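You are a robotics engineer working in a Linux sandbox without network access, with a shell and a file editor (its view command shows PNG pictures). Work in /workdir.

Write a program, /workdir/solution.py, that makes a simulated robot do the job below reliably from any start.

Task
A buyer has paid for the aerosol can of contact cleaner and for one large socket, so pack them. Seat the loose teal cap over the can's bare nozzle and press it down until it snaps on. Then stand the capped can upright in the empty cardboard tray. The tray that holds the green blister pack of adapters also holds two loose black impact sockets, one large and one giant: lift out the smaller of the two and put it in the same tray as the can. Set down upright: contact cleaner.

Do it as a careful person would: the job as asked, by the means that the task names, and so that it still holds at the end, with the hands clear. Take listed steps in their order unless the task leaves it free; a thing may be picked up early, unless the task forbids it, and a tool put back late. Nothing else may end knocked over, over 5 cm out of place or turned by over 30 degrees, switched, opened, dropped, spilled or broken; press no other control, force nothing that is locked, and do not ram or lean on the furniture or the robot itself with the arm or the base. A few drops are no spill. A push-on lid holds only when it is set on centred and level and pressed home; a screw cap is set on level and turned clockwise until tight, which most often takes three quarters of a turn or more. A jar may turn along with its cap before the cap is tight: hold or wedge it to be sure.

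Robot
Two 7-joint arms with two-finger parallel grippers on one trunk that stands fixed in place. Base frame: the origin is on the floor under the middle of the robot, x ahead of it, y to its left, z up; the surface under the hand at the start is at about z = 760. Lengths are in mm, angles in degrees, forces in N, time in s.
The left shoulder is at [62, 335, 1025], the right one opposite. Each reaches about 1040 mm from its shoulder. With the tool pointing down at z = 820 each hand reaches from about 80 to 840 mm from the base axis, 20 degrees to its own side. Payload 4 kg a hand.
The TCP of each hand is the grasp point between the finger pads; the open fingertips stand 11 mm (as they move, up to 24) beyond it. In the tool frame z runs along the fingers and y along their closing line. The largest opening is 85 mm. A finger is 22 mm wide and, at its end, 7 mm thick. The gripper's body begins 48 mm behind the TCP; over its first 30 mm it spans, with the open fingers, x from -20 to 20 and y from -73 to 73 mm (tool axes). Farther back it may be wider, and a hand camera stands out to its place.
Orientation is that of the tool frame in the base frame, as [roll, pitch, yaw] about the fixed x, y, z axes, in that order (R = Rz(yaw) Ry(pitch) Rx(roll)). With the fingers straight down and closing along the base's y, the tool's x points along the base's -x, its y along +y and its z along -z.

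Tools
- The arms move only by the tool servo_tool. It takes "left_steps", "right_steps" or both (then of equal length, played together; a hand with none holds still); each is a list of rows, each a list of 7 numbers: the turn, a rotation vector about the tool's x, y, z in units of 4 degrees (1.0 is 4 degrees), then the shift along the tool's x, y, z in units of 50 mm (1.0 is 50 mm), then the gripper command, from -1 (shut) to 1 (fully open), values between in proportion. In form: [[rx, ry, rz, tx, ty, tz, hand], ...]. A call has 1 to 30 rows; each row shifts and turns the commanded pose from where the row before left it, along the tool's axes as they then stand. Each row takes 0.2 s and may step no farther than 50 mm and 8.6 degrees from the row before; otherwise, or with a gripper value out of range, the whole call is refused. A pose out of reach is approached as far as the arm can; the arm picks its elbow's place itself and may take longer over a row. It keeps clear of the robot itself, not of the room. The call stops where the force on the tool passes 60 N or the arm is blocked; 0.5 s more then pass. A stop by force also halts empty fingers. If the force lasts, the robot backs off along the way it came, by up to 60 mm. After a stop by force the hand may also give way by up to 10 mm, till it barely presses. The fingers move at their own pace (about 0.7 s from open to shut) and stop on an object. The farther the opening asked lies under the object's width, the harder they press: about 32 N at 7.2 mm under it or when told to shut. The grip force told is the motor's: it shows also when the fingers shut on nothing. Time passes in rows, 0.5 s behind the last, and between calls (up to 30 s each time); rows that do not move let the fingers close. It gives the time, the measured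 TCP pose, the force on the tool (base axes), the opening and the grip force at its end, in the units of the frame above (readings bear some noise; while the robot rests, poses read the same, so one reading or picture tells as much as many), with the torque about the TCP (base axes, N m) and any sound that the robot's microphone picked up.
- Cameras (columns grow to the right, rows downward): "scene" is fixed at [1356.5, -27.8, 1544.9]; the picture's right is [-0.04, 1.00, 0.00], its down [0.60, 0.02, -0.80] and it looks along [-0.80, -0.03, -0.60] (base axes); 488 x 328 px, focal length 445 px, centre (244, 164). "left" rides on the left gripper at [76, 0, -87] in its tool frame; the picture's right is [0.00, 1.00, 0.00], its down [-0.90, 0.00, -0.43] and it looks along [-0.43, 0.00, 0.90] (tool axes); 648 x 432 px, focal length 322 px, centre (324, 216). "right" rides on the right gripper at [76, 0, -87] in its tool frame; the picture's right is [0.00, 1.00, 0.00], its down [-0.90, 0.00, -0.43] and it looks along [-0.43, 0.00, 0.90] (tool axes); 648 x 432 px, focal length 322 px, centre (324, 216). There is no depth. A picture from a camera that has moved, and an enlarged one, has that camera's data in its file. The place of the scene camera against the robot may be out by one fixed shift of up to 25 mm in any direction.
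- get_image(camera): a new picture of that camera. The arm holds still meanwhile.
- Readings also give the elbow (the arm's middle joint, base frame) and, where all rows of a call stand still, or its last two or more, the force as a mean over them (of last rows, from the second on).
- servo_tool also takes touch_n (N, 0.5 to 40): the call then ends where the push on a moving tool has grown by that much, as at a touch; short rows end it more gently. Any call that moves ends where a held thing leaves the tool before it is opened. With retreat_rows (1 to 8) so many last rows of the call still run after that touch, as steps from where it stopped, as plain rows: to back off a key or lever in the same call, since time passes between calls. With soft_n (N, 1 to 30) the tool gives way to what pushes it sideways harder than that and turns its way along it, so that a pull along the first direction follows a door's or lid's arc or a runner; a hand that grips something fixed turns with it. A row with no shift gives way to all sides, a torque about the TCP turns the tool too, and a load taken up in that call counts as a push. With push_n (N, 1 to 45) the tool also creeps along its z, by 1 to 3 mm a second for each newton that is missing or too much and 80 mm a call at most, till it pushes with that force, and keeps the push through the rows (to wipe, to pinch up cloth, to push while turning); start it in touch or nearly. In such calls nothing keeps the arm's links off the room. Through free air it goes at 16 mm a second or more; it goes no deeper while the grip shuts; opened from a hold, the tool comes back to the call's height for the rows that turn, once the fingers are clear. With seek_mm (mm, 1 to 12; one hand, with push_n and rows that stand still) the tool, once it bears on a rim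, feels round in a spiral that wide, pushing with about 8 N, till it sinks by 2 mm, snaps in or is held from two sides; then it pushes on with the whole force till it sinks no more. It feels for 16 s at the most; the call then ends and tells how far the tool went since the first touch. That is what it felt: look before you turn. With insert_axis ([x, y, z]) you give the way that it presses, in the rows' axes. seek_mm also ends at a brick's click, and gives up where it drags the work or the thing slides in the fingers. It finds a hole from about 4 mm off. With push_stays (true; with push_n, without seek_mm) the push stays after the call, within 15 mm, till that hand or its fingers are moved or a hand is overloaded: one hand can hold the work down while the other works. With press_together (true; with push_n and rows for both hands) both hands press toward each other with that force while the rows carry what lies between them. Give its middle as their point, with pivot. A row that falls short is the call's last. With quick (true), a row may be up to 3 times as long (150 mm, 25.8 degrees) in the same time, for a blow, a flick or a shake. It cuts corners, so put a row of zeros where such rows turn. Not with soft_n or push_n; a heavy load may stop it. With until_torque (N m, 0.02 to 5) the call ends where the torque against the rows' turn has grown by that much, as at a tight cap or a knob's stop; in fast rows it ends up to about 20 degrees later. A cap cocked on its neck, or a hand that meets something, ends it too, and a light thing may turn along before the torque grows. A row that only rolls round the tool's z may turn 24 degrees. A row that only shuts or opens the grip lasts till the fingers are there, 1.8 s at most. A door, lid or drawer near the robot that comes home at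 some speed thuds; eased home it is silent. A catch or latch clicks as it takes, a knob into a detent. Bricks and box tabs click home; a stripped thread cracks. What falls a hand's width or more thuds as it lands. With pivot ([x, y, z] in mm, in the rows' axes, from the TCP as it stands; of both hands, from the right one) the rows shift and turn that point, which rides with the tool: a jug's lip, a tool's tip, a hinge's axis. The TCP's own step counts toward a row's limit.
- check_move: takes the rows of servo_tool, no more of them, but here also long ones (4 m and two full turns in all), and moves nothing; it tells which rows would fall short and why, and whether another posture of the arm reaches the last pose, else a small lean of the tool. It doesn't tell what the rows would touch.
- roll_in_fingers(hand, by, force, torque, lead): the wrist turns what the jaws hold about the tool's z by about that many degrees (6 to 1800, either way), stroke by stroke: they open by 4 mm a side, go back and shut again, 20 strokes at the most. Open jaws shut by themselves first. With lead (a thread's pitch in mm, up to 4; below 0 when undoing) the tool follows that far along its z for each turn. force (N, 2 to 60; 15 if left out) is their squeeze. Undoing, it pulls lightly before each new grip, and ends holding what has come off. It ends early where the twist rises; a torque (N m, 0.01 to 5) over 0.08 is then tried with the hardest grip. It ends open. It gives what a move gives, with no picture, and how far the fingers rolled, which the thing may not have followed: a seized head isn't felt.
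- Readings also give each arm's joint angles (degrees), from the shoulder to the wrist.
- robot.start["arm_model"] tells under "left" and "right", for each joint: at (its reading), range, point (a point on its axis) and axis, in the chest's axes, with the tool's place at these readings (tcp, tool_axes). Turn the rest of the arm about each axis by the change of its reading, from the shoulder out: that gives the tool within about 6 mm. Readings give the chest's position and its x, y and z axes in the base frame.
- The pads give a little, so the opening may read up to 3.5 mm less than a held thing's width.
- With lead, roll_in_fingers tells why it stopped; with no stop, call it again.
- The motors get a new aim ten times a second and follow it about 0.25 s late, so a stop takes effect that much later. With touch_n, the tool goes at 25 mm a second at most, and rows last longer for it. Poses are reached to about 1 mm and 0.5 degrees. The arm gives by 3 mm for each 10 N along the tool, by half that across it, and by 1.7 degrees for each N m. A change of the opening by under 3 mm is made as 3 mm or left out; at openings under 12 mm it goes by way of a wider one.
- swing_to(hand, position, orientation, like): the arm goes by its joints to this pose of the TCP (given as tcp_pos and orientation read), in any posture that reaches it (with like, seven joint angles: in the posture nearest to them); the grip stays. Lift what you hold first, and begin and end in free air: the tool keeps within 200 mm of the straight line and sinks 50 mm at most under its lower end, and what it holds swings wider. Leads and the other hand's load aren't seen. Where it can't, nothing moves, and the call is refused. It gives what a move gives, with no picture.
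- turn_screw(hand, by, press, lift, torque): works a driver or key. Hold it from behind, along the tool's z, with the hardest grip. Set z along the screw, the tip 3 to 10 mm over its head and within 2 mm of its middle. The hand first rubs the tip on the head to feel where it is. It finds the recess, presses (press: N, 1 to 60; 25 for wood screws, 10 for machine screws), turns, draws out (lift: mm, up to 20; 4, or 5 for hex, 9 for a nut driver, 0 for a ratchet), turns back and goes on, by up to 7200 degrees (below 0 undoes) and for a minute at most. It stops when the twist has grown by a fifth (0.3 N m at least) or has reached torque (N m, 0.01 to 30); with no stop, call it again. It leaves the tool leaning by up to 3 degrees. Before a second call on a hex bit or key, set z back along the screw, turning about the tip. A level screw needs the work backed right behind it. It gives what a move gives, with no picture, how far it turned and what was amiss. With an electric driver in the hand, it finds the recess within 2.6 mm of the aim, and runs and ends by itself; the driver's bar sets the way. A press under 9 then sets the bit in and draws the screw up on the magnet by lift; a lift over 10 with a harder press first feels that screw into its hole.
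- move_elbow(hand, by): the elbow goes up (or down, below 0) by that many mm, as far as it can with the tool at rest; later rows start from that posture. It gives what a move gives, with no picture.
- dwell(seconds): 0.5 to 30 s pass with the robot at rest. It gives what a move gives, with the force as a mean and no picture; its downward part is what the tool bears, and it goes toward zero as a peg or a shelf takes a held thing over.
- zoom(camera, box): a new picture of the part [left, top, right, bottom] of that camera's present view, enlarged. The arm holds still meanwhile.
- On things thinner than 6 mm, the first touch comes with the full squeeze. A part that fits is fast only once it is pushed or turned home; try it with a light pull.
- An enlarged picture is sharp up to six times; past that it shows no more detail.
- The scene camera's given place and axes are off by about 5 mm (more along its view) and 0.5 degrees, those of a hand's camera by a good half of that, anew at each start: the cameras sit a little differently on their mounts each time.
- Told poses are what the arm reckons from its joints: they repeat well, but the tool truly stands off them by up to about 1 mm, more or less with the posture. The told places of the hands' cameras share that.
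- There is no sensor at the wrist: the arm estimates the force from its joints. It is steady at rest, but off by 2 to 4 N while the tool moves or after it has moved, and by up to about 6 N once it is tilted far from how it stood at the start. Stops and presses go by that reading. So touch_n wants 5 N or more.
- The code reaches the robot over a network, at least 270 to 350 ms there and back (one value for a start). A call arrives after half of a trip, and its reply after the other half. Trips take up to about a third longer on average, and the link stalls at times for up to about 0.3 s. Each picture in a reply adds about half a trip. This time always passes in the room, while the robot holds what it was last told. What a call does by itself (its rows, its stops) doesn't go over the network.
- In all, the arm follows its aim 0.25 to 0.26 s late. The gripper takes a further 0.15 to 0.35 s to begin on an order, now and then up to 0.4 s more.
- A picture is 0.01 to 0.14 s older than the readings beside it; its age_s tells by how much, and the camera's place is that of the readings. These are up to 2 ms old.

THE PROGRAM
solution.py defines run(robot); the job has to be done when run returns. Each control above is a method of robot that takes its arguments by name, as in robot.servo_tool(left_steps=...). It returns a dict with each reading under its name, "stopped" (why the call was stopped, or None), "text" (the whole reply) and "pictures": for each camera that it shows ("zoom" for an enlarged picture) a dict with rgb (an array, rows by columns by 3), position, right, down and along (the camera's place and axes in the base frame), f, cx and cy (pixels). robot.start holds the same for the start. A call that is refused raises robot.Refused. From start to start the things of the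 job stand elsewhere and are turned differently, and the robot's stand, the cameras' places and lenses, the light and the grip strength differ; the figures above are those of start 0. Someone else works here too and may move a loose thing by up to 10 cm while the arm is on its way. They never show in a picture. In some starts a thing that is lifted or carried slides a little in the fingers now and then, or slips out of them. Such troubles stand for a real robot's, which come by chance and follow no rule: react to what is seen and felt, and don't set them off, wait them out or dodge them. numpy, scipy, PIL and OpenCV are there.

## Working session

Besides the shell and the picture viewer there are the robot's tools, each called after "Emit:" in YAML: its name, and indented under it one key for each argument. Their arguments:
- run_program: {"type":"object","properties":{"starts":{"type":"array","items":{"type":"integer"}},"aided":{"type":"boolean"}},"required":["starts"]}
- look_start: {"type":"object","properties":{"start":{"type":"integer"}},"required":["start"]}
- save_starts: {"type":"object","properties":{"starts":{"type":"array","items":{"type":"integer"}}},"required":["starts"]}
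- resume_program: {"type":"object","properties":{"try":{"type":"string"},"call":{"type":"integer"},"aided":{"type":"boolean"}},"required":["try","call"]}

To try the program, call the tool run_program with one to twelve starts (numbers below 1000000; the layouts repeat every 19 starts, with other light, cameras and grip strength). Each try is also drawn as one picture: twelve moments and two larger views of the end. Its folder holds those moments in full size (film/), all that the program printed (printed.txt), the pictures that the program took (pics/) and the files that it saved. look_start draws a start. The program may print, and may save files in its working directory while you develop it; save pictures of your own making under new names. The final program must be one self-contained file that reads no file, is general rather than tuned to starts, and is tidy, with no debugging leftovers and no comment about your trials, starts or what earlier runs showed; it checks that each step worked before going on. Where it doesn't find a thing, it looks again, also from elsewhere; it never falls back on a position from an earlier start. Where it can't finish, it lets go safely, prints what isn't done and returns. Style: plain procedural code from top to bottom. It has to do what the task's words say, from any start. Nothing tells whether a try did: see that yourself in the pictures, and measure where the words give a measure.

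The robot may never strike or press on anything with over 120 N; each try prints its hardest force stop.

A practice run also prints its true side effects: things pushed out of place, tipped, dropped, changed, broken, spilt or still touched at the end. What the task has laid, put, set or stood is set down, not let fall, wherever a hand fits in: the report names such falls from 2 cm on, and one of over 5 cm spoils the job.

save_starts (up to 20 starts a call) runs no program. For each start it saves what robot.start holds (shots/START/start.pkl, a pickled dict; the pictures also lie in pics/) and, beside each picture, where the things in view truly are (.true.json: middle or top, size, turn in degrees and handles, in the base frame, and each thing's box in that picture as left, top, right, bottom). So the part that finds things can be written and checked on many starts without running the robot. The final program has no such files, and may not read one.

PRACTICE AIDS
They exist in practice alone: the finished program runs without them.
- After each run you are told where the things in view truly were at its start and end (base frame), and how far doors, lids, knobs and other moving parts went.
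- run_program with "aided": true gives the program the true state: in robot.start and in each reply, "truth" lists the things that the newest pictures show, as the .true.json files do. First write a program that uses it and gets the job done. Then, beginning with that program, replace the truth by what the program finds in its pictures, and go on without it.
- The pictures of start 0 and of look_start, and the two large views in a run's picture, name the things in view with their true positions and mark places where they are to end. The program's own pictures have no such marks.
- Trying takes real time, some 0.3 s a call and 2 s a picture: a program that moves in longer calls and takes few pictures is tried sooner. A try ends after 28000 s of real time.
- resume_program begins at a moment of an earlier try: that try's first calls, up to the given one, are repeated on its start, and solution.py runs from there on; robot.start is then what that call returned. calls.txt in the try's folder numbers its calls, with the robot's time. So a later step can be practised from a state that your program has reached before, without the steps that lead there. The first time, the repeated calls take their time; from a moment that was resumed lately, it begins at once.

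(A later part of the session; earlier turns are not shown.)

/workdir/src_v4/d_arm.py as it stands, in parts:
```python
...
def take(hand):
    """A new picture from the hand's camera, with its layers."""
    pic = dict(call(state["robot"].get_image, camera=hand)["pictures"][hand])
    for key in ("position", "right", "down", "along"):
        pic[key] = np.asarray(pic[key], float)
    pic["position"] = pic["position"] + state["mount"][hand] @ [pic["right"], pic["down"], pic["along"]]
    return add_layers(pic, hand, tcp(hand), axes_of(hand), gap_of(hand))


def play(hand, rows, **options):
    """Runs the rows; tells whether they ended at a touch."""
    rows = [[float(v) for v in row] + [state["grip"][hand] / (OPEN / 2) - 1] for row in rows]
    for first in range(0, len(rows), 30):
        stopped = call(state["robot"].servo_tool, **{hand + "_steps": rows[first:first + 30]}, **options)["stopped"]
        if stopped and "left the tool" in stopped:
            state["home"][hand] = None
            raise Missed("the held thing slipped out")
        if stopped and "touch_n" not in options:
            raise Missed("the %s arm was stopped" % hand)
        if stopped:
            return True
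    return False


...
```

View /workdir/runs/034_start1006/film.png

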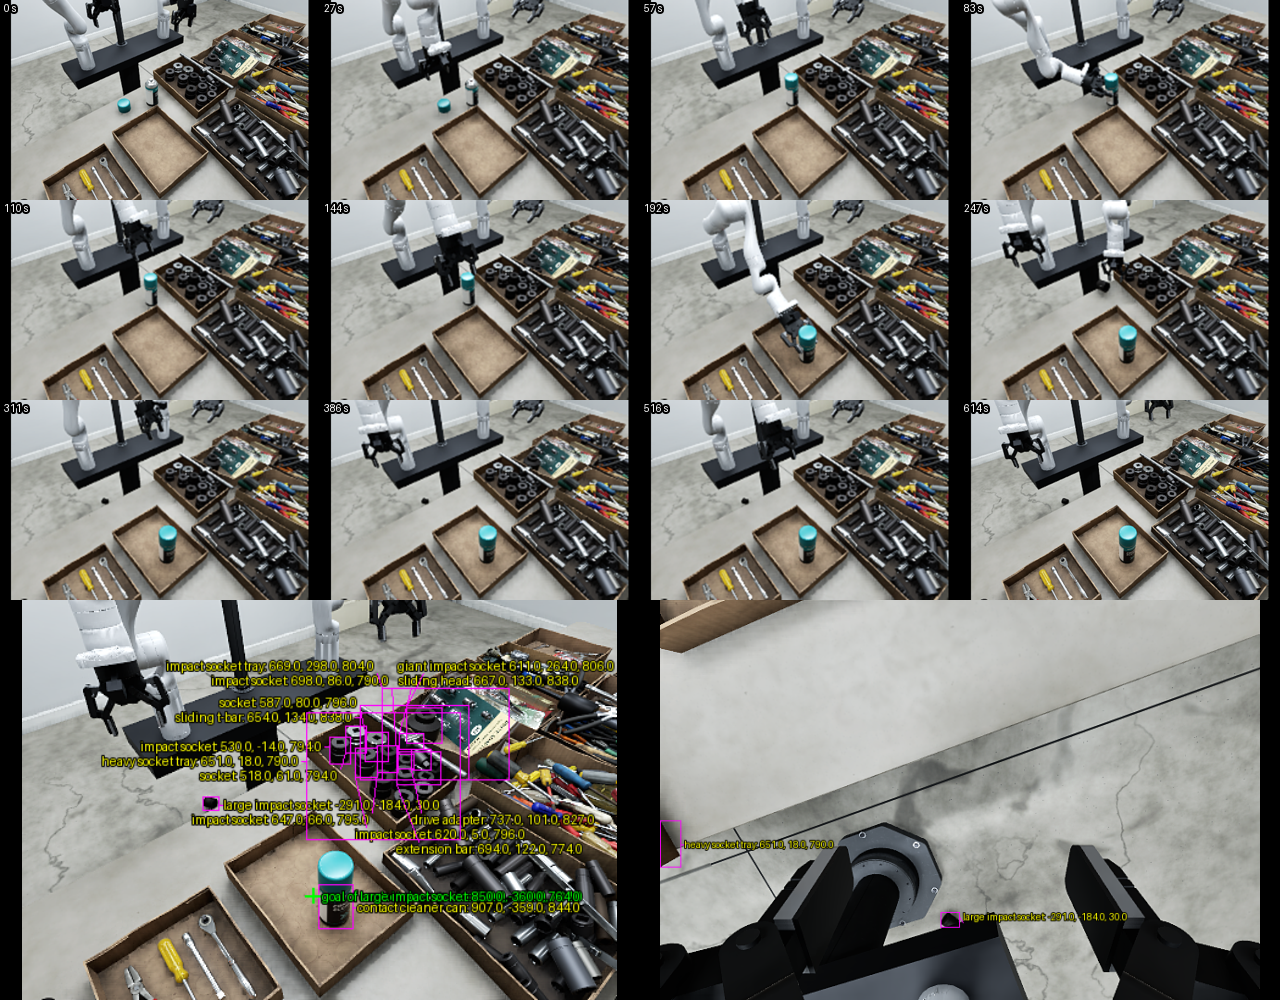

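Emit:
run_program:
  starts: [1006,1002,1005]
  aided: true

```text
start 1006: the program ran to its end; ended at 277 s after 168 calls; force stops 0; side effects: none; picture: runs/035_start1006/film.png
truly, at the start (base frame, mm): contact cleaner can middle [616.0, -212.0, 841.0], turned 135.0 degrees; sold tray top [850.0, -360.0, 764.0], turned -90.0 degrees; large impact socket middle [687.0, 225.0, 792.0], turned -52.0 degrees; sliding t-bar middle [654.0, 134.0, 838.0], turned 175.0 degrees; socket middle [518.0, 61.0, 794.0], turned -21.0 degrees; sliding head middle [667.0, 133.0, 838.0], slid to 0.0 (shut -171.0, open 197.0); socket middle [587.0, 80.0, 796.0], turned -86.0 degrees; impact socket middle [530.0, -14.0, 794.0], turned -34.0 degrees; impact socket middle [620.0, 5.0, 796.0], turned -4.0 degrees; impact socket middle [647.0, 66.0, 795.0], turned -17.0 degrees; drive adapter middle [737.0, 101.0, 827.0], turned -6.0 degrees; heavy socket tray middle [651.0, 18.0, 790.0], turned -90.0 degrees; impact socket middle [698.0, 86.0, 790.0], turned -59.0 degrees; impact socket middle [713.0, -26.0, 794.0], turned -57.0 degrees; impact socket middle [737.0, 36.0, 794.0], turned -26.0 degrees; extension bar middle [694.0, 122.0, 774.0], turned 178.0 degrees
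truly, at the end (base frame, mm): contact cleaner can middle [897.0, -356.0, 844.0], turned 92.0 degrees; sold tray top [850.0, -360.0, 764.0], turned -90.0 degrees; large impact socket middle [772.0, -401.0, 792.0], turned -76.0 degrees; lid middle [897.0, -356.0, 916.0], turned -120.0 degrees; sliding t-bar middle [654.0, 134.0, 838.0], turned 175.0 degrees; sliding head middle [667.0, 133.0, 838.0], slid to 0.0 (shut -171.0, open 197.0); drive adapter middle [737.0, 101.0, 827.0], turned -6.0 degrees; socket middle [587.0, 80.0, 796.0], turned -86.0 degrees; impact socket middle [647.0, 66.0, 795.0], turned -17.0 degrees; sold tray middle [850.0, -360.0, 787.0], turned -90.0 degrees; socket middle [518.0, 61.0, 794.0], turned -21.0 degrees; impact socket middle [620.0, 5.0, 796.0], turned -4.0 degrees; impact socket middle [698.0, 86.0, 790.0], turned -59.0 degrees; impact socket middle [530.0, -14.0, 794.0], turned -34.0 degrees; giant impact socket middle [611.0, 264.0, 806.0], turned -122.0 degrees; impact socket middle [737.0, 36.0, 794.0], turned -26.0 degrees
truly, parts that move: sliding head slides from -171 (shut) to 197 (open) mm: 0 at the start, 0 to 0 on the way, 0 at the end
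Trying again: the held thing slipped out
Trying again: the held thing slipped out
Done: the capped can and the large socket stand in the tray.

start 1002: the program ran to its end; ended at 226 s after 131 calls; force stops 0; side effects: none; picture: runs/035_start1002/film.png
truly, at the start (base frame, mm): contact cleaner can middle [475.0, -216.0, 841.0], turned 101.0 degrees; sold tray top [750.0, -360.0, 764.0], turned -90.0 degrees; large impact socket middle [587.0, 225.0, 792.0], turned -52.0 degrees; sliding t-bar middle [554.0, 134.0, 838.0], turned 175.0 degrees; sliding head middle [567.0, 133.0, 838.0], slid to 0.0 (shut -171.0, open 197.0); impact socket middle [430.0, -14.0, 794.0], turned -34.0 degrees; impact socket middle [520.0, 5.0, 796.0], turned -4.0 degrees; socket middle [487.0, 80.0, 796.0], turned -86.0 degrees; socket middle [418.0, 61.0, 794.0], turned -21.0 degrees; impact socket middle [547.0, 66.0, 795.0], turned -17.0 degrees; lid middle [460.0, -350.0, 783.0], turned -90.0 degrees; drive adapter middle [637.0, 101.0, 827.0], turned -6.0 degrees; impact socket middle [613.0, -26.0, 794.0], turned -57.0 degrees; heavy socket tray middle [551.0, 19.0, 790.0], turned -90.0 degrees; impact socket middle [598.0, 86.0, 790.0], turned -59.0 degrees; impact socket middle [637.0, 36.0, 794.0], turned -26.0 degrees
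truly, at the end (base frame, mm): contact cleaner can middle [808.0, -359.0, 844.0], turned 38.0 degrees; sold tray top [750.0, -360.0, 764.0], turned -90.0 degrees; large impact socket middle [672.0, -401.0, 792.0], turned -116.0 degrees; lid middle [808.0, -359.0, 916.0], turned -163.0 degrees; sliding head middle [567.0, 133.0, 838.0], slid to 0.0 (shut -171.0, open 197.0); sliding t-bar middle [554.0, 134.0, 838.0], turned 175.0 degrees; drive adapter middle [637.0, 101.0, 827.0], turned -6.0 degrees; drive adapter middle [676.0, 113.0, 810.0], turned -77.0 degrees; impact socket middle [598.0, 86.0, 790.0], turned -59.0 degrees; impact socket middle [547.0, 66.0, 795.0], turned -17.0 degrees; impact socket middle [637.0, 36.0, 794.0], turned -26.0 degrees; sold tray middle [750.0, -360.0, 787.0], turned -90.0 degrees; impact socket middle [679.0, 74.0, 789.0], turned -77.0 degrees; flat screwdriver middle [867.0, 186.0, 873.0], turned 3.0 degrees; socket middle [487.0, 80.0, 796.0], turned -86.0 degrees; flat screwdriver middle [847.0, 182.0, 841.0], turned 3.0 degrees
truly, parts that move: sliding head slides from -171 (shut) to 197 (open) mm: 0 at the start, 0 to 0 on the way, 0 at the end
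Done: the capped can and the large socket stand in the tray.

start 1005: the program ran to its end; ended at 235 s after 133 calls; force stops 0; side effects: none; picture: runs/035_start1005/film.png
truly, at the start (base frame, mm): contact cleaner can middle [485.0, -230.0, 841.0], turned -159.0 degrees; sold tray top [800.0, -360.0, 764.0], turned -90.0 degrees; large impact socket middle [637.0, 225.0, 792.0], turned -52.0 degrees; lid middle [510.0, -350.0, 783.0], turned -90.0 degrees; socket middle [468.0, 61.0, 794.0], turned -21.0 degrees; impact socket middle [480.0, -14.0, 794.0], turned -34.0 degrees; sliding t-bar middle [604.0, 134.0, 838.0], turned 175.0 degrees; socket middle [537.0, 80.0, 796.0], turned -86.0 degrees; sliding head middle [617.0, 133.0, 838.0], slid to 0.0 (shut -171.0, open 197.0); impact socket middle [570.0, 5.0, 796.0], turned -4.0 degrees; impact socket middle [597.0, 66.0, 795.0], turned -17.0 degrees; drive adapter middle [687.0, 101.0, 827.0], turned -6.0 degrees; heavy socket tray middle [601.0, 18.0, 790.0], turned -90.0 degrees; impact socket middle [648.0, 86.0, 790.0], turned -59.0 degrees; impact socket middle [663.0, -26.0, 794.0], turned -57.0 degrees; impact socket middle [687.0, 36.0, 794.0], turned -26.0 degrees
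truly, at the end (base frame, mm): contact cleaner can middle [855.0, -361.0, 844.0], turned 140.0 degrees; sold tray top [800.0, -360.0, 764.0], turned -90.0 degrees; large impact socket middle [721.0, -400.0, 792.0], turned -116.0 degrees; lid middle [855.0, -361.0, 916.0], turned -107.0 degrees; sliding head middle [617.0, 133.0, 838.0], slid to 0.0 (shut -171.0, open 197.0); sliding t-bar middle [604.0, 134.0, 838.0], turned 175.0 degrees; drive adapter middle [687.0, 101.0, 827.0], turned -6.0 degrees; impact socket middle [597.0, 66.0, 795.0], turned -17.0 degrees; socket middle [537.0, 80.0, 796.0], turned -86.0 degrees; impact socket middle [648.0, 86.0, 790.0], turned -59.0 degrees; sold tray middle [800.0, -360.0, 787.0], turned -90.0 degrees; impact socket middle [570.0, 5.0, 796.0], turned -4.0 degrees; drive adapter middle [726.0, 113.0, 810.0], turned -77.0 degrees; impact socket middle [687.0, 36.0, 794.0], turned -26.0 degrees; extension bar middle [644.0, 122.0, 774.0], turned 178.0 degrees; socket middle [468.0, 61.0, 794.0], turned -21.0 degrees
truly, parts that move: sliding head slides from -171 (shut) to 197 (open) mm: 0 at the start, 0 to 0 on the way, 0 at the end
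Done: the capped can and the large socket stand in the tray.
```

```bash
cd /workdir && awk '$2>232 && $2<275' runs/034_start1006/calls.txt | tr '\n' ';' | sed 's/ s / /g; s/servo_tool/sv/g; s/get_image/IMG/g'; echo; ls runs/034_start1006/pics | grep png | tr '\n' ' ' | cut -c1-1100; echo; grep -E "handover_spot|left the tool" -A1 runs/035_start1006/log.txt | sed -e 's/J \[[^]]*\]//' | tr -d , | cut -c1-130
```

```text
139 234.3 sv;140 235.7 sv;141 236.0 IMG;142 240.0 sv;143 241.4 sv;144 243.4 sv;145 246.8 sv;146 248.4 sv;147 250.8 sv;148 251.9 sv;149 255.4 sv;150 257.2 sv;151 259.3 sv;152 259.6 IMG;153 261.7 IMG;154 267.8 sv;155 268.1 IMG;156 269.9 IMG;
000_left.png 000_right.png 000_scene.png 004_left.png 007_right.png 009_right.png 012_right.png 014_right.png 015_left.png 019_right.png 026_right.png 028_left.png 039_right.png 040_left.png 042_right.png 045_right.png 048_right.png 053_right.png 057_right.png 058_left.png 060_right.png 064_right.png 073_right.png 075_right.png 078_right.png 083_right.png 087_right.png 088_left.png 098_right.png 100_right.png 102_right.png 108_right.png 111_right.png 112_left.png 114_right.png 117_left.png 118_right.png 120_left.png 121_right.png 123_left.png 124_right.png 126_left.png 127_right.png 130_left.png 131_right.png 133_left.png 134_right.png 136_left.png 137_right.png 139_left.png 140_right.png 143_right.png 151_right.png 153_right.png 155_right.png 159_left.png 161_left.png 163_left.png 165_left.png 170_left.png 182_right.png 183_left.png 186_right.png 187_left.png 190_right.png 191_left.png 193_right.png 196_right.png 197_left.png 201_right.png 202_left.png 204_right.png 205_left.png 208_right.png 213_right.png 215_left.png 217_right.png 218_left.png 221_right.png 222_left.png 224_right.

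   handover_spot [] -> [594.5 -170.0 760.0] 0.1s
    t134.1 r [450.2 -499.9 1052.0] [-19.6 9.8] F [0.6 0.8 -2.1] gap 85.2 0.1  el 1438  
--
    t203.9 r [597.2 -171.2 875.7] [77.9 10.1] F [0.0 -1.1 -1.7] gap 48.5 0.1  el 1348  the held thing left the tool; the commanded
        truth sock [ 587. -175.  788.] tilt 0 yaw -45.0
--
    t232.2 r [664.0 -269.0 875.1] [32.9 10.0] F [0.2 0.4 -1.3] gap 48.5 0.1  el 1334  the held thing left the tool; the commanded 
        truth sock [ 622. -223.  788.] tilt 0 yaw -58.0
```

View /workdir/runs/034_start1006/film/07_247s.png

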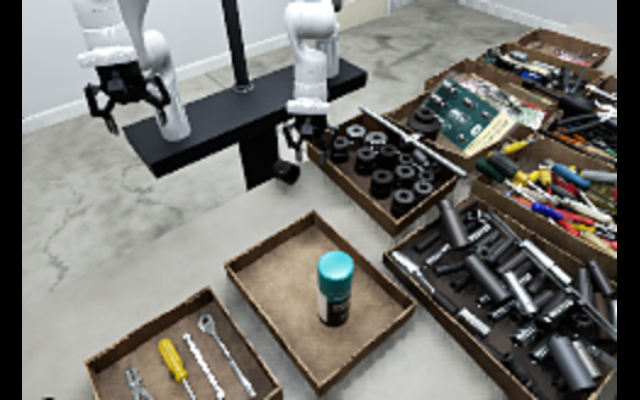

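```bash
cd /workdir && for r in 1002 1005; do ls runs/034_start$r/pics | grep png | tail -22 | tr '\n' ' '; echo; done
```

```text
086_right.png 089_right.png 098_right.png 100_right.png 103_right.png 106_left.png 109_left.png 112_left.png 114_left.png 119_left.png 134_right.png 136_right.png 137_left.png 142_right.png 151_right.png 154_right.png 155_left.png 159_right.png 163_left.png 174_right.png 177_right.png 180_right.png 
087_right.png 090_right.png 099_right.png 101_right.png 104_right.png 107_left.png 110_left.png 112_left.png 114_left.png 119_left.png 136_right.png 138_right.png 139_left.png 144_right.png 153_right.png 156_right.png 157_left.png 161_right.png 165_left.png 174_right.png 176_right.png 178_right.png 
```

```bash
cd /workdir && ls && cat build.sh && wc -l src/*.py final_v1.py solution.py && diff -r src src_v4 && echo same
```

```text
build.sh
dev
final_v1.py
pics
runs
shots
solution.py
src
src_v1
src_v2
src_v3
src_v4
start0
#!/bin/bash
cd /workdir
cat src/a_head.py src/b_geom.py src/c_see.py src/d_arm.py src/e_job.py > solution.py
[ "$1" = dev ] && cat src/z_dev.py $2 >> solution.py
python -m py_compile solution.py && wc -l solution.py; rm -rf __pycache__
    49 src/a_head.py
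   103 src/b_geom.py
   348 src/c_see.py
   401 src/d_arm.py
   412 src/e_job.py
    56 src/z_dev.py
  1313 final_v1.py
  1369 solution.py
  4051 total
same
```

```bash
cd /workdir && sed -n 1,420p final_v1.py
```

```text
"""Cap the contact cleaner, stand it in the empty tray and add the large socket.

Lengths are in mm, angles in degrees, places in the base frame. A hand's attitude is a yaw (the
side its camera is on) and a tilt (how far the fingers lean that way from straight down). The
pose of a thing is [x, y, z, yaw, pitch] of its middle; a pitch of 90 lays its top towards yaw,
one of 180 is upside down. The capped can goes by the pose of its cap.
"""
import cv2
import numpy as np
from scipy import ndimage, optimize
from scipy.spatial.transform import Rotation

TABLE = 760.0
TRAY_FLOOR = TABLE + 4
TRAY_RIM = TABLE + 54
TRAY_HALF = np.array([165.5, 126.0])
CLUTTER_TOP = TABLE + 100
TRAVEL_HEIGHT = TABLE + 225
SWING_HEIGHT = TABLE + 300
LOOKOUT_HEIGHT = TABLE + 340

CAN_RADIUS = 33.0
CAN_HEIGHT = 162.0
VALVE_HEIGHT = 150.0
SEAT_HEIGHT = 130.0
CAP_HEIGHT = 46.0
SOCKET_HEIGHT = 56.0

SHOULDER = {"left": np.array([62.0, 335.0, 1025.0]), "right": np.array([62.0, -335.0, 1025.0])}
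WRIST_BEHIND_TCP = 310.0
WRIST_REACH = 728.0
OPEN = 85.0
LOOK_TILT = 25.0
SIDE_TILT = 70.0
TIP_TILT = 55.0
WHITE = np.sqrt(250.0)
TRIES = 45

state = {}


class Missed(Exception):
    """A step went wrong in a way that a fresh look and another try may mend."""


class Stuck(Exception):
    """The job can't be finished."""


# ---------------------------------------------------------------- geometry

def wrap(angle):
    return (angle + 180) % 360 - 180


def unit(yaw):
    return np.array([np.cos(np.radians(yaw)), np.sin(np.radians(yaw)), 0.0])


def heading(hand, place):
    return np.degrees(np.arctan2(place[1] - SHOULDER[hand][1], place[0] - SHOULDER[hand][0]))


def apart(a, b):
    return np.hypot(a[..., 0] - b[..., 0], a[..., 1] - b[..., 1])


def at_height(place, z):
    return np.array([place[0], place[1], z])


def turn(yaw, pitch=0.0):
    return Rotation.from_euler("ZY", [yaw, pitch], degrees=True).as_matrix()


def tool_axes(yaw, tilt):
    return turn(yaw, -tilt) @ np.diag([1.0, -1.0, -1.0])


def placed(shape, pose):
    return shape @ turn(pose[3], pose[4]).T + pose[:3]


def circles(*rings, count=48):
    """Points on level circles, each given as (radius, z)."""
    a = np.linspace(0, 2 * np.pi, count, endpoint=False)
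    return np.vstack([np.c_[r * np.cos(a), r * np.sin(a), np.full(count, z)] for r, z in rings])


def lattice(xs, ys, zs):
    return np.stack(np.meshgrid(xs, ys, zs, indexing="ij"), -1).reshape(-1, 3).astype(float)


def disc_around(centre, reach, step, z):
    offsets = np.arange(-reach, reach + step / 2, step)
    spots = lattice(centre[0] + offsets, centre[1] + offsets, [z])
    return spots[apart(spots, centre) <= reach]


CAP_SHAPE = circles((32.3, -23), (32.3, 18), (31.1, 21.5), (27.3, 23))
SQUEEZED_CAP_SHAPE = CAP_SHAPE * [0.985, 0.985, 1]
CAP_AND_BAND_SHAPE = np.vstack([CAP_SHAPE, circles((32.3, -42))])
SOCKET_SHAPE = circles((29, -28), (30, -27), (30, -2), (29, 27), (28, 28))
DRIVE_HOLE_SHAPE = lattice([-13.1, 13.1], [-13.1, 13.1], [SOCKET_HEIGHT / 2])
TRAY_SHAPE = lattice([-TRAY_HALF[0], TRAY_HALF[0]], [-TRAY_HALF[1], TRAY_HALF[1]], [-27, 27])
GRIPPER_SHAPE = np.vstack([lattice([-11, 11], [-54, 54], [17, -20]),
                           lattice([-20, 20], [-73, -40, 40, 73], [-30, -55, -85]),
                           lattice([-55, 65, 101], [-20, 0, 20], [-80, -118]),
                           circles((45, -100), (45, -140), (45, -180), count=12)])

# For each thing: the layer and shape that show it, the openings that go round it and grip it, how far its
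# middle and its foot lie under its pose, and the turn between the ways to grip it when it lies on its side.
CAP = {"name": "cap", "layer": "teal", "shape": CAP_SHAPE, "outline": CAP_SHAPE,
       "width": 66, "open": OPEN, "grip": 58, "middle": 0, "foot": CAP_HEIGHT / 2, "period": 180}
CAN = {"name": "can", "layer": "teal", "shape": CAP_SHAPE, "outline": circles((33, -153), (33, 23)),
       "width": 66, "open": OPEN, "grip": 52, "middle": 70, "foot": SEAT_HEIGHT + CAP_HEIGHT / 2, "period": 180}
SOCKET = {"name": "socket", "layer": "black", "shape": SOCKET_SHAPE, "outline": SOCKET_SHAPE,
          "width": 60, "open": 74, "grip": 48, "middle": 0, "foot": SOCKET_HEIGHT / 2, "period": 90}


def wrist_reach(hand, position, yaw, tilt):
    """How far the wrist is from the shoulder with the tool at this pose."""
    return np.linalg.norm(position - WRIST_BEHIND_TCP * tool_axes(yaw, tilt)[:, 2] - SHOULDER[hand], axis=-1)


def within_reach(hand, position, yaw, tilt):
    """That position, drawn towards the shoulder as far as the arm's length asks."""
    while wrist_reach(hand, position, yaw, tilt) > WRIST_REACH:
        position = position - 5 * unit(heading(hand, position))
    return position


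def least_tilt(hand, place, aside=0.0):
    """The least tilt at which the hand, turned that far aside, reaches down to a place from above."""
    yaw = heading(hand, place) + aside
    for tilt in range(0, 45, 5):
        if wrist_reach(hand, at_height(place, TRAVEL_HEIGHT), yaw, tilt) < WRIST_REACH:
            break
    return tilt


def room_beside_can(can, position, yaw, tilt):
    """The least distance between the standing can and the gripper at this pose."""
    body = GRIPPER_SHAPE @ tool_axes(yaw, tilt).T + position
    return np.maximum(apart(body, can) - CAN_RADIUS, body[:, 2] - TRAY_FLOOR - SEAT_HEIGHT - CAP_HEIGHT).min()


def outside_tray(tray, place):
    """How far a place lies outside the tray's rim; below zero inside it."""
    return (np.abs(turn(tray[3]).T @ (place[:3] - tray[:3]))[:2] - TRAY_HALF).max()


# ---------------------------------------------------------------- pictures

def project(pic, points):
    d = np.asarray(points, float) - pic["position"]
    depth = np.maximum(d @ pic["along"], 1.0)
    return np.stack([pic["cx"] - 0.5 + pic["f"] * (d @ pic["right"]) / depth,
                     pic["cy"] - 0.5 + pic["f"] * (d @ pic["down"]) / depth], -1)


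def on_plane(pic, pixel, z):
    ray = (pic["along"] + (pixel[0] + 0.5 - pic["cx"]) / pic["f"] * pic["right"]
           + (pixel[1] + 0.5 - pic["cy"]) / pic["f"] * pic["down"])
    return pic["position"] + ray * (z - pic["position"][2]) / min(ray[2], -0.05)


def pixels_per_mm(pic, point):
    return pic["f"] / max((point[:3] - pic["position"]) @ pic["along"], 30.0)


def sample(image, pixels):
    return ndimage.map_coordinates(image, [pixels[..., 1], pixels[..., 0]], order=1, cval=np.nan)


def seen(pic, layer, points, unseen=0.0):
    """A layer's values at these points of the room."""
    return np.nan_to_num(sample(pic[layer], project(pic, points)), nan=unseen)


def silhouette(pic, points):
    mask = np.zeros(pic["rgb"].shape[:2], np.uint8)
    hull = cv2.convexHull(np.clip(project(pic, points), -5000, 5000).round().astype(np.int32))
    return cv2.fillConvexPoly(mask, hull, 1) > 0


def colour_cast(root):
    """The camera's gain for each colour: the commonest tint of the light pixels is the grey bench's."""
    pixels = root[root.max(2) < WHITE]
    pixels = pixels[pixels.mean(1) >= np.percentile(pixels.mean(1), 70)]
    tints = pixels / np.maximum(pixels.mean(1), 1)[:, None]
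    warm = tints[:, 0] - tints[:, 2]
    bench = max((np.abs(warm - level) < 0.015 for level in np.percentile(warm, np.arange(5, 80, 5))), key=np.sum)
    return np.median(tints[bench], axis=0)


def ramp(values, low, high):
    return np.clip((values - low) / (high - low), 0, 1)


def add_layers(pic, hand, position, axes, gap):
    """Adds a layer for each material; what the hand's own fingers hide is NaN."""
    root = np.sqrt(cv2.GaussianBlur(pic["rgb"].astype(np.float32), (0, 0), 0.8))
    if hand not in state["cast"]:
        state["cast"][hand] = colour_cast(root)
    burnt, light = root[..., 0] > WHITE, root.mean(2) / np.percentile(root.mean(2), 90)
    root = np.minimum(root / state["cast"][hand], WHITE / state["cast"][hand].max())
    warm, green = root[..., 0] - root[..., 2], root[..., 1] - root[..., 0]
    teal = ramp(green, 0.9, 2.1)
    for edge in cv2.findContours((teal > 0.5).astype(np.uint8), cv2.RETR_EXTERNAL, cv2.CHAIN_APPROX_SIMPLE)[0]:
        inside = cv2.drawContours(np.zeros(teal.shape, np.uint8), [edge], 0, 1, cv2.FILLED)
        teal = np.maximum(teal, cv2.erode(inside, np.ones((3, 3), np.uint8)))
    reddish = np.maximum(ramp(green, -0.1, -0.45), burnt) * ramp(green, -3.2, -2.4)
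    card = ramp(warm, 0.4, 1.1) * ramp(warm, 5, 4) * reddish
    grey = ramp(light, 0.6, 0.8) * ramp(np.abs(warm), 1.1, 0.7) * (1 - teal)
    layers = {"light": light, "dark": -2 * np.log(light + 0.05), "teal": teal, "card": card,
              "brown": ramp(warm, 0.2, 0.6), "shade": -light ** 2,
              "black": ramp(light, 0.8, 0.6) * ramp(warm, 1.4, 0.9),
              "bench": cv2.morphologyEx(grey, cv2.MORPH_OPEN, cv2.getStructuringElement(cv2.MORPH_ELLIPSE, (19, 19)))}
    hidden = np.zeros(light.shape, bool)
    for side in (-1, 1):
        finger = [(x, side * y, z) for x in (-13, 13)
                  for y, z in ((gap / 2 + 2, 19), (gap / 2 + 12, 19), (78, -35), (gap / 2, -45))]
        hidden |= silhouette(pic, np.array(finger) @ axes.T + position)
    pic.update({name: np.where(hidden, np.nan, layer) for name, layer in layers.items()})
    return pic


def fit_outline(pic, layer, shape, pose, free, reaches):
    """Moves a convex shape until its outline lies where the layer falls off.

    free lists the entries of the pose that may change, reaches how far each round searches.
    Returns the pose and the share of the whole outline that the picture confirms.
    """
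    pose = np.array(pose, float)
    for reach in reaches:
        scale = pixels_per_mm(pic, pose)
        pixels = project(pic, placed(shape, pose))
        hull = cv2.convexHull(pixels.astype(np.float32), returnPoints=False)[:, 0]
        hull = np.append(hull, hull[0])
        run = np.append(0, np.cumsum(np.linalg.norm(np.diff(pixels[hull], axis=0), axis=1)))
        stations = np.linspace(0, run[-1], 120, endpoint=False)
        body = np.stack([np.interp(stations, run, shape[hull, k]) for k in range(3)], -1)
        pixels = project(pic, placed(body, pose))
        along = np.roll(pixels, -1, 0) - np.roll(pixels, 1, 0)
        outward = np.c_[along[:, 1], -along[:, 0]] / np.linalg.norm(along, axis=1)[:, None]
        span = reach * scale + 2
        offsets = np.arange(-span - 1.5, span + 1.5, 0.5)
        profile = sample(pic[layer], pixels[:, None] + offsets[:, None] * outward[:, None])
        fall = np.nan_to_num(profile[:, :-6] - profile[:, 6:])
        offsets = offsets[3:-3]
        best = np.argmax(fall * (1 - 0.3 * np.abs(offsets) / span), axis=1)
        found = fall.max(1) > 0.12
        if found.sum() < 15:
            return pose, 0.0
        edges = (pixels + offsets[best, None] * outward)[found]

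        def misfit(values):
            pose[free] = values
            return ((project(pic, placed(body[found], pose)) - edges) * outward[found]).sum(1)

        solved = optimize.least_squares(misfit, pose[free], loss="cauchy", f_scale=span / 4)
        errors = misfit(solved.x)
    return pose, np.sum(np.abs(errors) < span / 2) / len(stations)


def filled(pic, layer, shape, pose):
    """How much of the shape's silhouette shows that layer."""
    values = pic[layer][silhouette(pic, placed(shape, pose))]
    return np.nan_to_num(values).sum() / max(np.isfinite(values).sum(), 1)


def blobs(pic, layer, least):
    """The middles and areas of the layer's patches, the largest first."""
    mask = (np.nan_to_num(pic[layer]) > 0.4).astype(np.uint8)
    _, _, stats, middles = cv2.connectedComponentsWithStats(mask)
    areas = stats[1:, cv2.CC_STAT_AREA]
    return [(middles[1 + k], areas[k]) for k in np.argsort(-areas) if areas[k] >= least]


def room_on(pic, layer, points, own=None):
    """How far these points lie inside (above zero) or outside the layer, as seen from above.

    own is the outline of a thing that stands there and doesn't count as in the way.
    """
    clear = np.nan_to_num(pic[layer]) > 0.5
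    if own is not None:
        clear |= silhouette(pic, own)
    clear = cv2.medianBlur(clear.astype(np.uint8), 5)
    depth = cv2.distanceTransform(clear, cv2.DIST_L2, 5) - cv2.distanceTransform(1 - clear, cv2.DIST_L2, 5)
    scale = pixels_per_mm(pic, points.reshape(-1, 3).mean(0))
    return np.nan_to_num(sample(depth, project(pic, points))) / scale


# ---------------------------------------------------------------- finding the things

def find_cap(pic, floor):
    """The level cap whose rim is at that height, or None."""
    z = floor + CAP_HEIGHT / 2
    best, best_support = None, 0.55
    for middle, area in blobs(pic, "teal", 200)[:6]:
        guess = np.r_[on_plane(pic, middle, z), 0, 0]
        if not 0.6 < area / max(silhouette(pic, placed(CAP_SHAPE, guess)).sum(), 1) < 2.2:
            continue
        pose, _ = fit_outline(pic, "teal", CAP_SHAPE, guess, [0, 1], (30, 15))
        pose, support = fit_outline(pic, "teal", CAP_SHAPE, pose, [0, 1, 2], (6, 3))
        right_size = abs(pose[2] - z) < 0.1 * (pic["position"][2] - z)
        if right_size and support > best_support and filled(pic, "teal", CAP_SHAPE, pose) > 0.8:
            best, best_support = np.r_[on_plane(pic, project(pic, pose[:3]), z), 0, 0], support
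    return best


def find_close_cap(pic, shape, expected):
    """The cap in or just before the fingers, at its expected pose or slid down from there, or None."""
    teal, visible = np.nan_to_num(pic["teal"]) > 0.5, np.isfinite(pic["teal"])

    def overlap(pose):
        mask = silhouette(pic, placed(shape, pose)) & visible
        return (mask & teal).sum() / max((mask | teal).sum(), 1)

    guesses = [np.r_[expected[:3] - back * unit(expected[3]) - [0, 0, down], expected[3], pitch]
               for back in (0, 6, 12) for down in range(-5, 90, 5) for pitch in (0, 15)]
    guess = max(guesses, key=overlap)
    pose, support = fit_outline(pic, "teal", shape, guess, [0, 1, 2, 4], (10, 6, 3, 2))
    if overlap(pose) > max(0.6, 0.9 - support) and abs(pose[4]) < 40:
        return pose
    return guess if overlap(guess) > 0.75 else None


def find_bare_can(pic):
    """The foot of the standing can, from the teal band under its steel shoulder, or None."""
    front, around = np.linspace(-60, 60, 9), [0, 90, 180, 270]
    best, best_score = None, 0.5
    for middle, _ in blobs(pic, "teal", 15)[:12]:
        spots = disc_around(on_plane(pic, middle, TABLE + 118), 51, 3, TABLE)
        toward = np.arctan2(pic["position"][1] - spots[:, 1], pic["position"][0] - spots[:, 0])

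        def arc(layer, radius, height, angles):
            a = toward[:, None] + np.radians(angles)
            ring = np.stack([radius * np.cos(a), radius * np.sin(a), np.full(a.shape, height)], -1)
            return seen(pic, layer, spots[:, None] + ring, 0.5).mean(1)

        score = (arc("teal", 33, 122, front) - arc("teal", 31, 135, front) - arc("teal", 33, 80, front)
                 - arc("teal", 44, 120, [-90, 90]) - arc("teal", 12, VALVE_HEIGHT, around)
                 + 0.5 * arc("light", 4, CAN_HEIGHT, around) - 0.5 * arc("light", 33, 6, front))
        if score.max() > best_score:
            best, best_score = spots[score.argmax()], score.max()
    return best


def find_valve(pic, near):
    """The foot of the can, from the bright ring round its nozzle seen from above, or None."""
    for reach, step in ((50, 1.0), (1.5, 0.25)):
        spots = disc_around(near, reach, step, TABLE + VALVE_HEIGHT)
        groove, ring, dome = (seen(pic, "light", spots[:, None] + circles((r, 0), count=24))
                              for r in (12.4, 14.8, 18.5))
        score = np.median(np.minimum(ring - groove, ring - dome), axis=1) + (ring - groove).mean(1) / 4
        near = spots[score.argmax()]
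    return at_height(near, TABLE) if score.max() > 0.12 else None


def find_tray(pic, near, reach, yaws, least_bare, least_support=0.5):
    """The cardboard tray within reach of a place that shows this share of bare card, or None."""
    floor = lattice(np.linspace(-150, 150, 11), np.linspace(-112, 112, 11), [0])
    border = np.vstack([lattice([-195, 195], np.linspace(-100, 100, 5), [0]),
                        lattice(np.linspace(-140, 140, 7), [-150, 150], [0])])
    spots = disc_around(np.asarray(near), reach, 12, (TABLE + TRAY_RIM) / 2)
    best, best_support = None, least_support
    for yaw in yaws:
        score = (seen(pic, "card", spots[:, None] + floor @ turn(yaw).T, 0.3).mean(1)
                 - 0.3 * seen(pic, "card", spots[:, None] + border @ turn(yaw).T, 0.5).mean(1))
        guess = np.r_[spots[score.argmax()], yaw, 0]
        pose, support = fit_outline(pic, "card", TRAY_SHAPE, guess, [0, 1, 3], (45, 25, 15, 8, 6))
        if support > best_support and filled(pic, "card", TRAY_SHAPE, pose) > least_bare:
            best, best_support = pose, support
    return best


def find_pack(pic):
    """The middle of the green blister pack, or None."""
    for middle, area in blobs(pic, "teal", 500)[:1]:
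        place = on_plane(pic, middle, TABLE + 80)
        if area / pixels_per_mm(pic, place) ** 2 > 7000:
            return place
    return None


def light_ground(pic, ground, rings):
    """For each ring of points, the share that shows this ground, clean and light."""
    return (seen(pic, ground, rings) * ramp(seen(pic, "light", rings), 0.55, 0.75)).mean(1)


def stands_free(pic, ground, pose):
    """Whether lighter ground shows close round the outline of a large socket at that pose."""
    body, collar, surround = (silhouette(pic, placed(SOCKET_SHAPE * [k, k, 1], pose)) for k in (1, 1.1, 1.45))
    light = np.nan_to_num(pic["light"])
    shown = (pic[ground] * (light > 1.15 * np.median(light[body])))[surround & ~collar]
    return np.nansum(shown) > 0.25 * np.isfinite(shown).sum()


def find_socket(pic, near, reach, ground):
    """The large socket standing on that ground, "card" or "bench", near a place, or None.

    It is told by its square hole. The giant one has no ground so close to its hole, and the
    sockets of the next tray stand on dark, oily card.
    """
    floor = TABLE if ground == "bench" else TRAY_FLOOR
    spots = disc_around(near, reach, 2, floor + SOCKET_HEIGHT)
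    spots = spots[seen(pic, "light", spots, 1) < 0.95]
    close, wide = (spots[:, None] + circles((radius, 0), count=24) for radius in (33, 42))
    spots = spots[(seen(pic, ground, close).mean(1) > 0.25) & (light_ground(pic, ground, wide) > 0.2)]
    if not len(spots):
        return None
    yaws, scores = np.arange(0, 90, 15), []
    for yaw in yaws:
        sides = [turn(yaw + side).T for side in (0, 90, 180, 270)]
        inside, outside = (spots[:, None] + np.vstack([lattice([x], [-7, 0, 7], [0]) @ side for side in sides])
                           for x in (10.3, 16.5))
        scores.append(np.sort(seen(pic, "dark", inside) - seen(pic, "dark", outside, 9), axis=1)[:, :5].mean(1))
    scores = np.array(scores)
```

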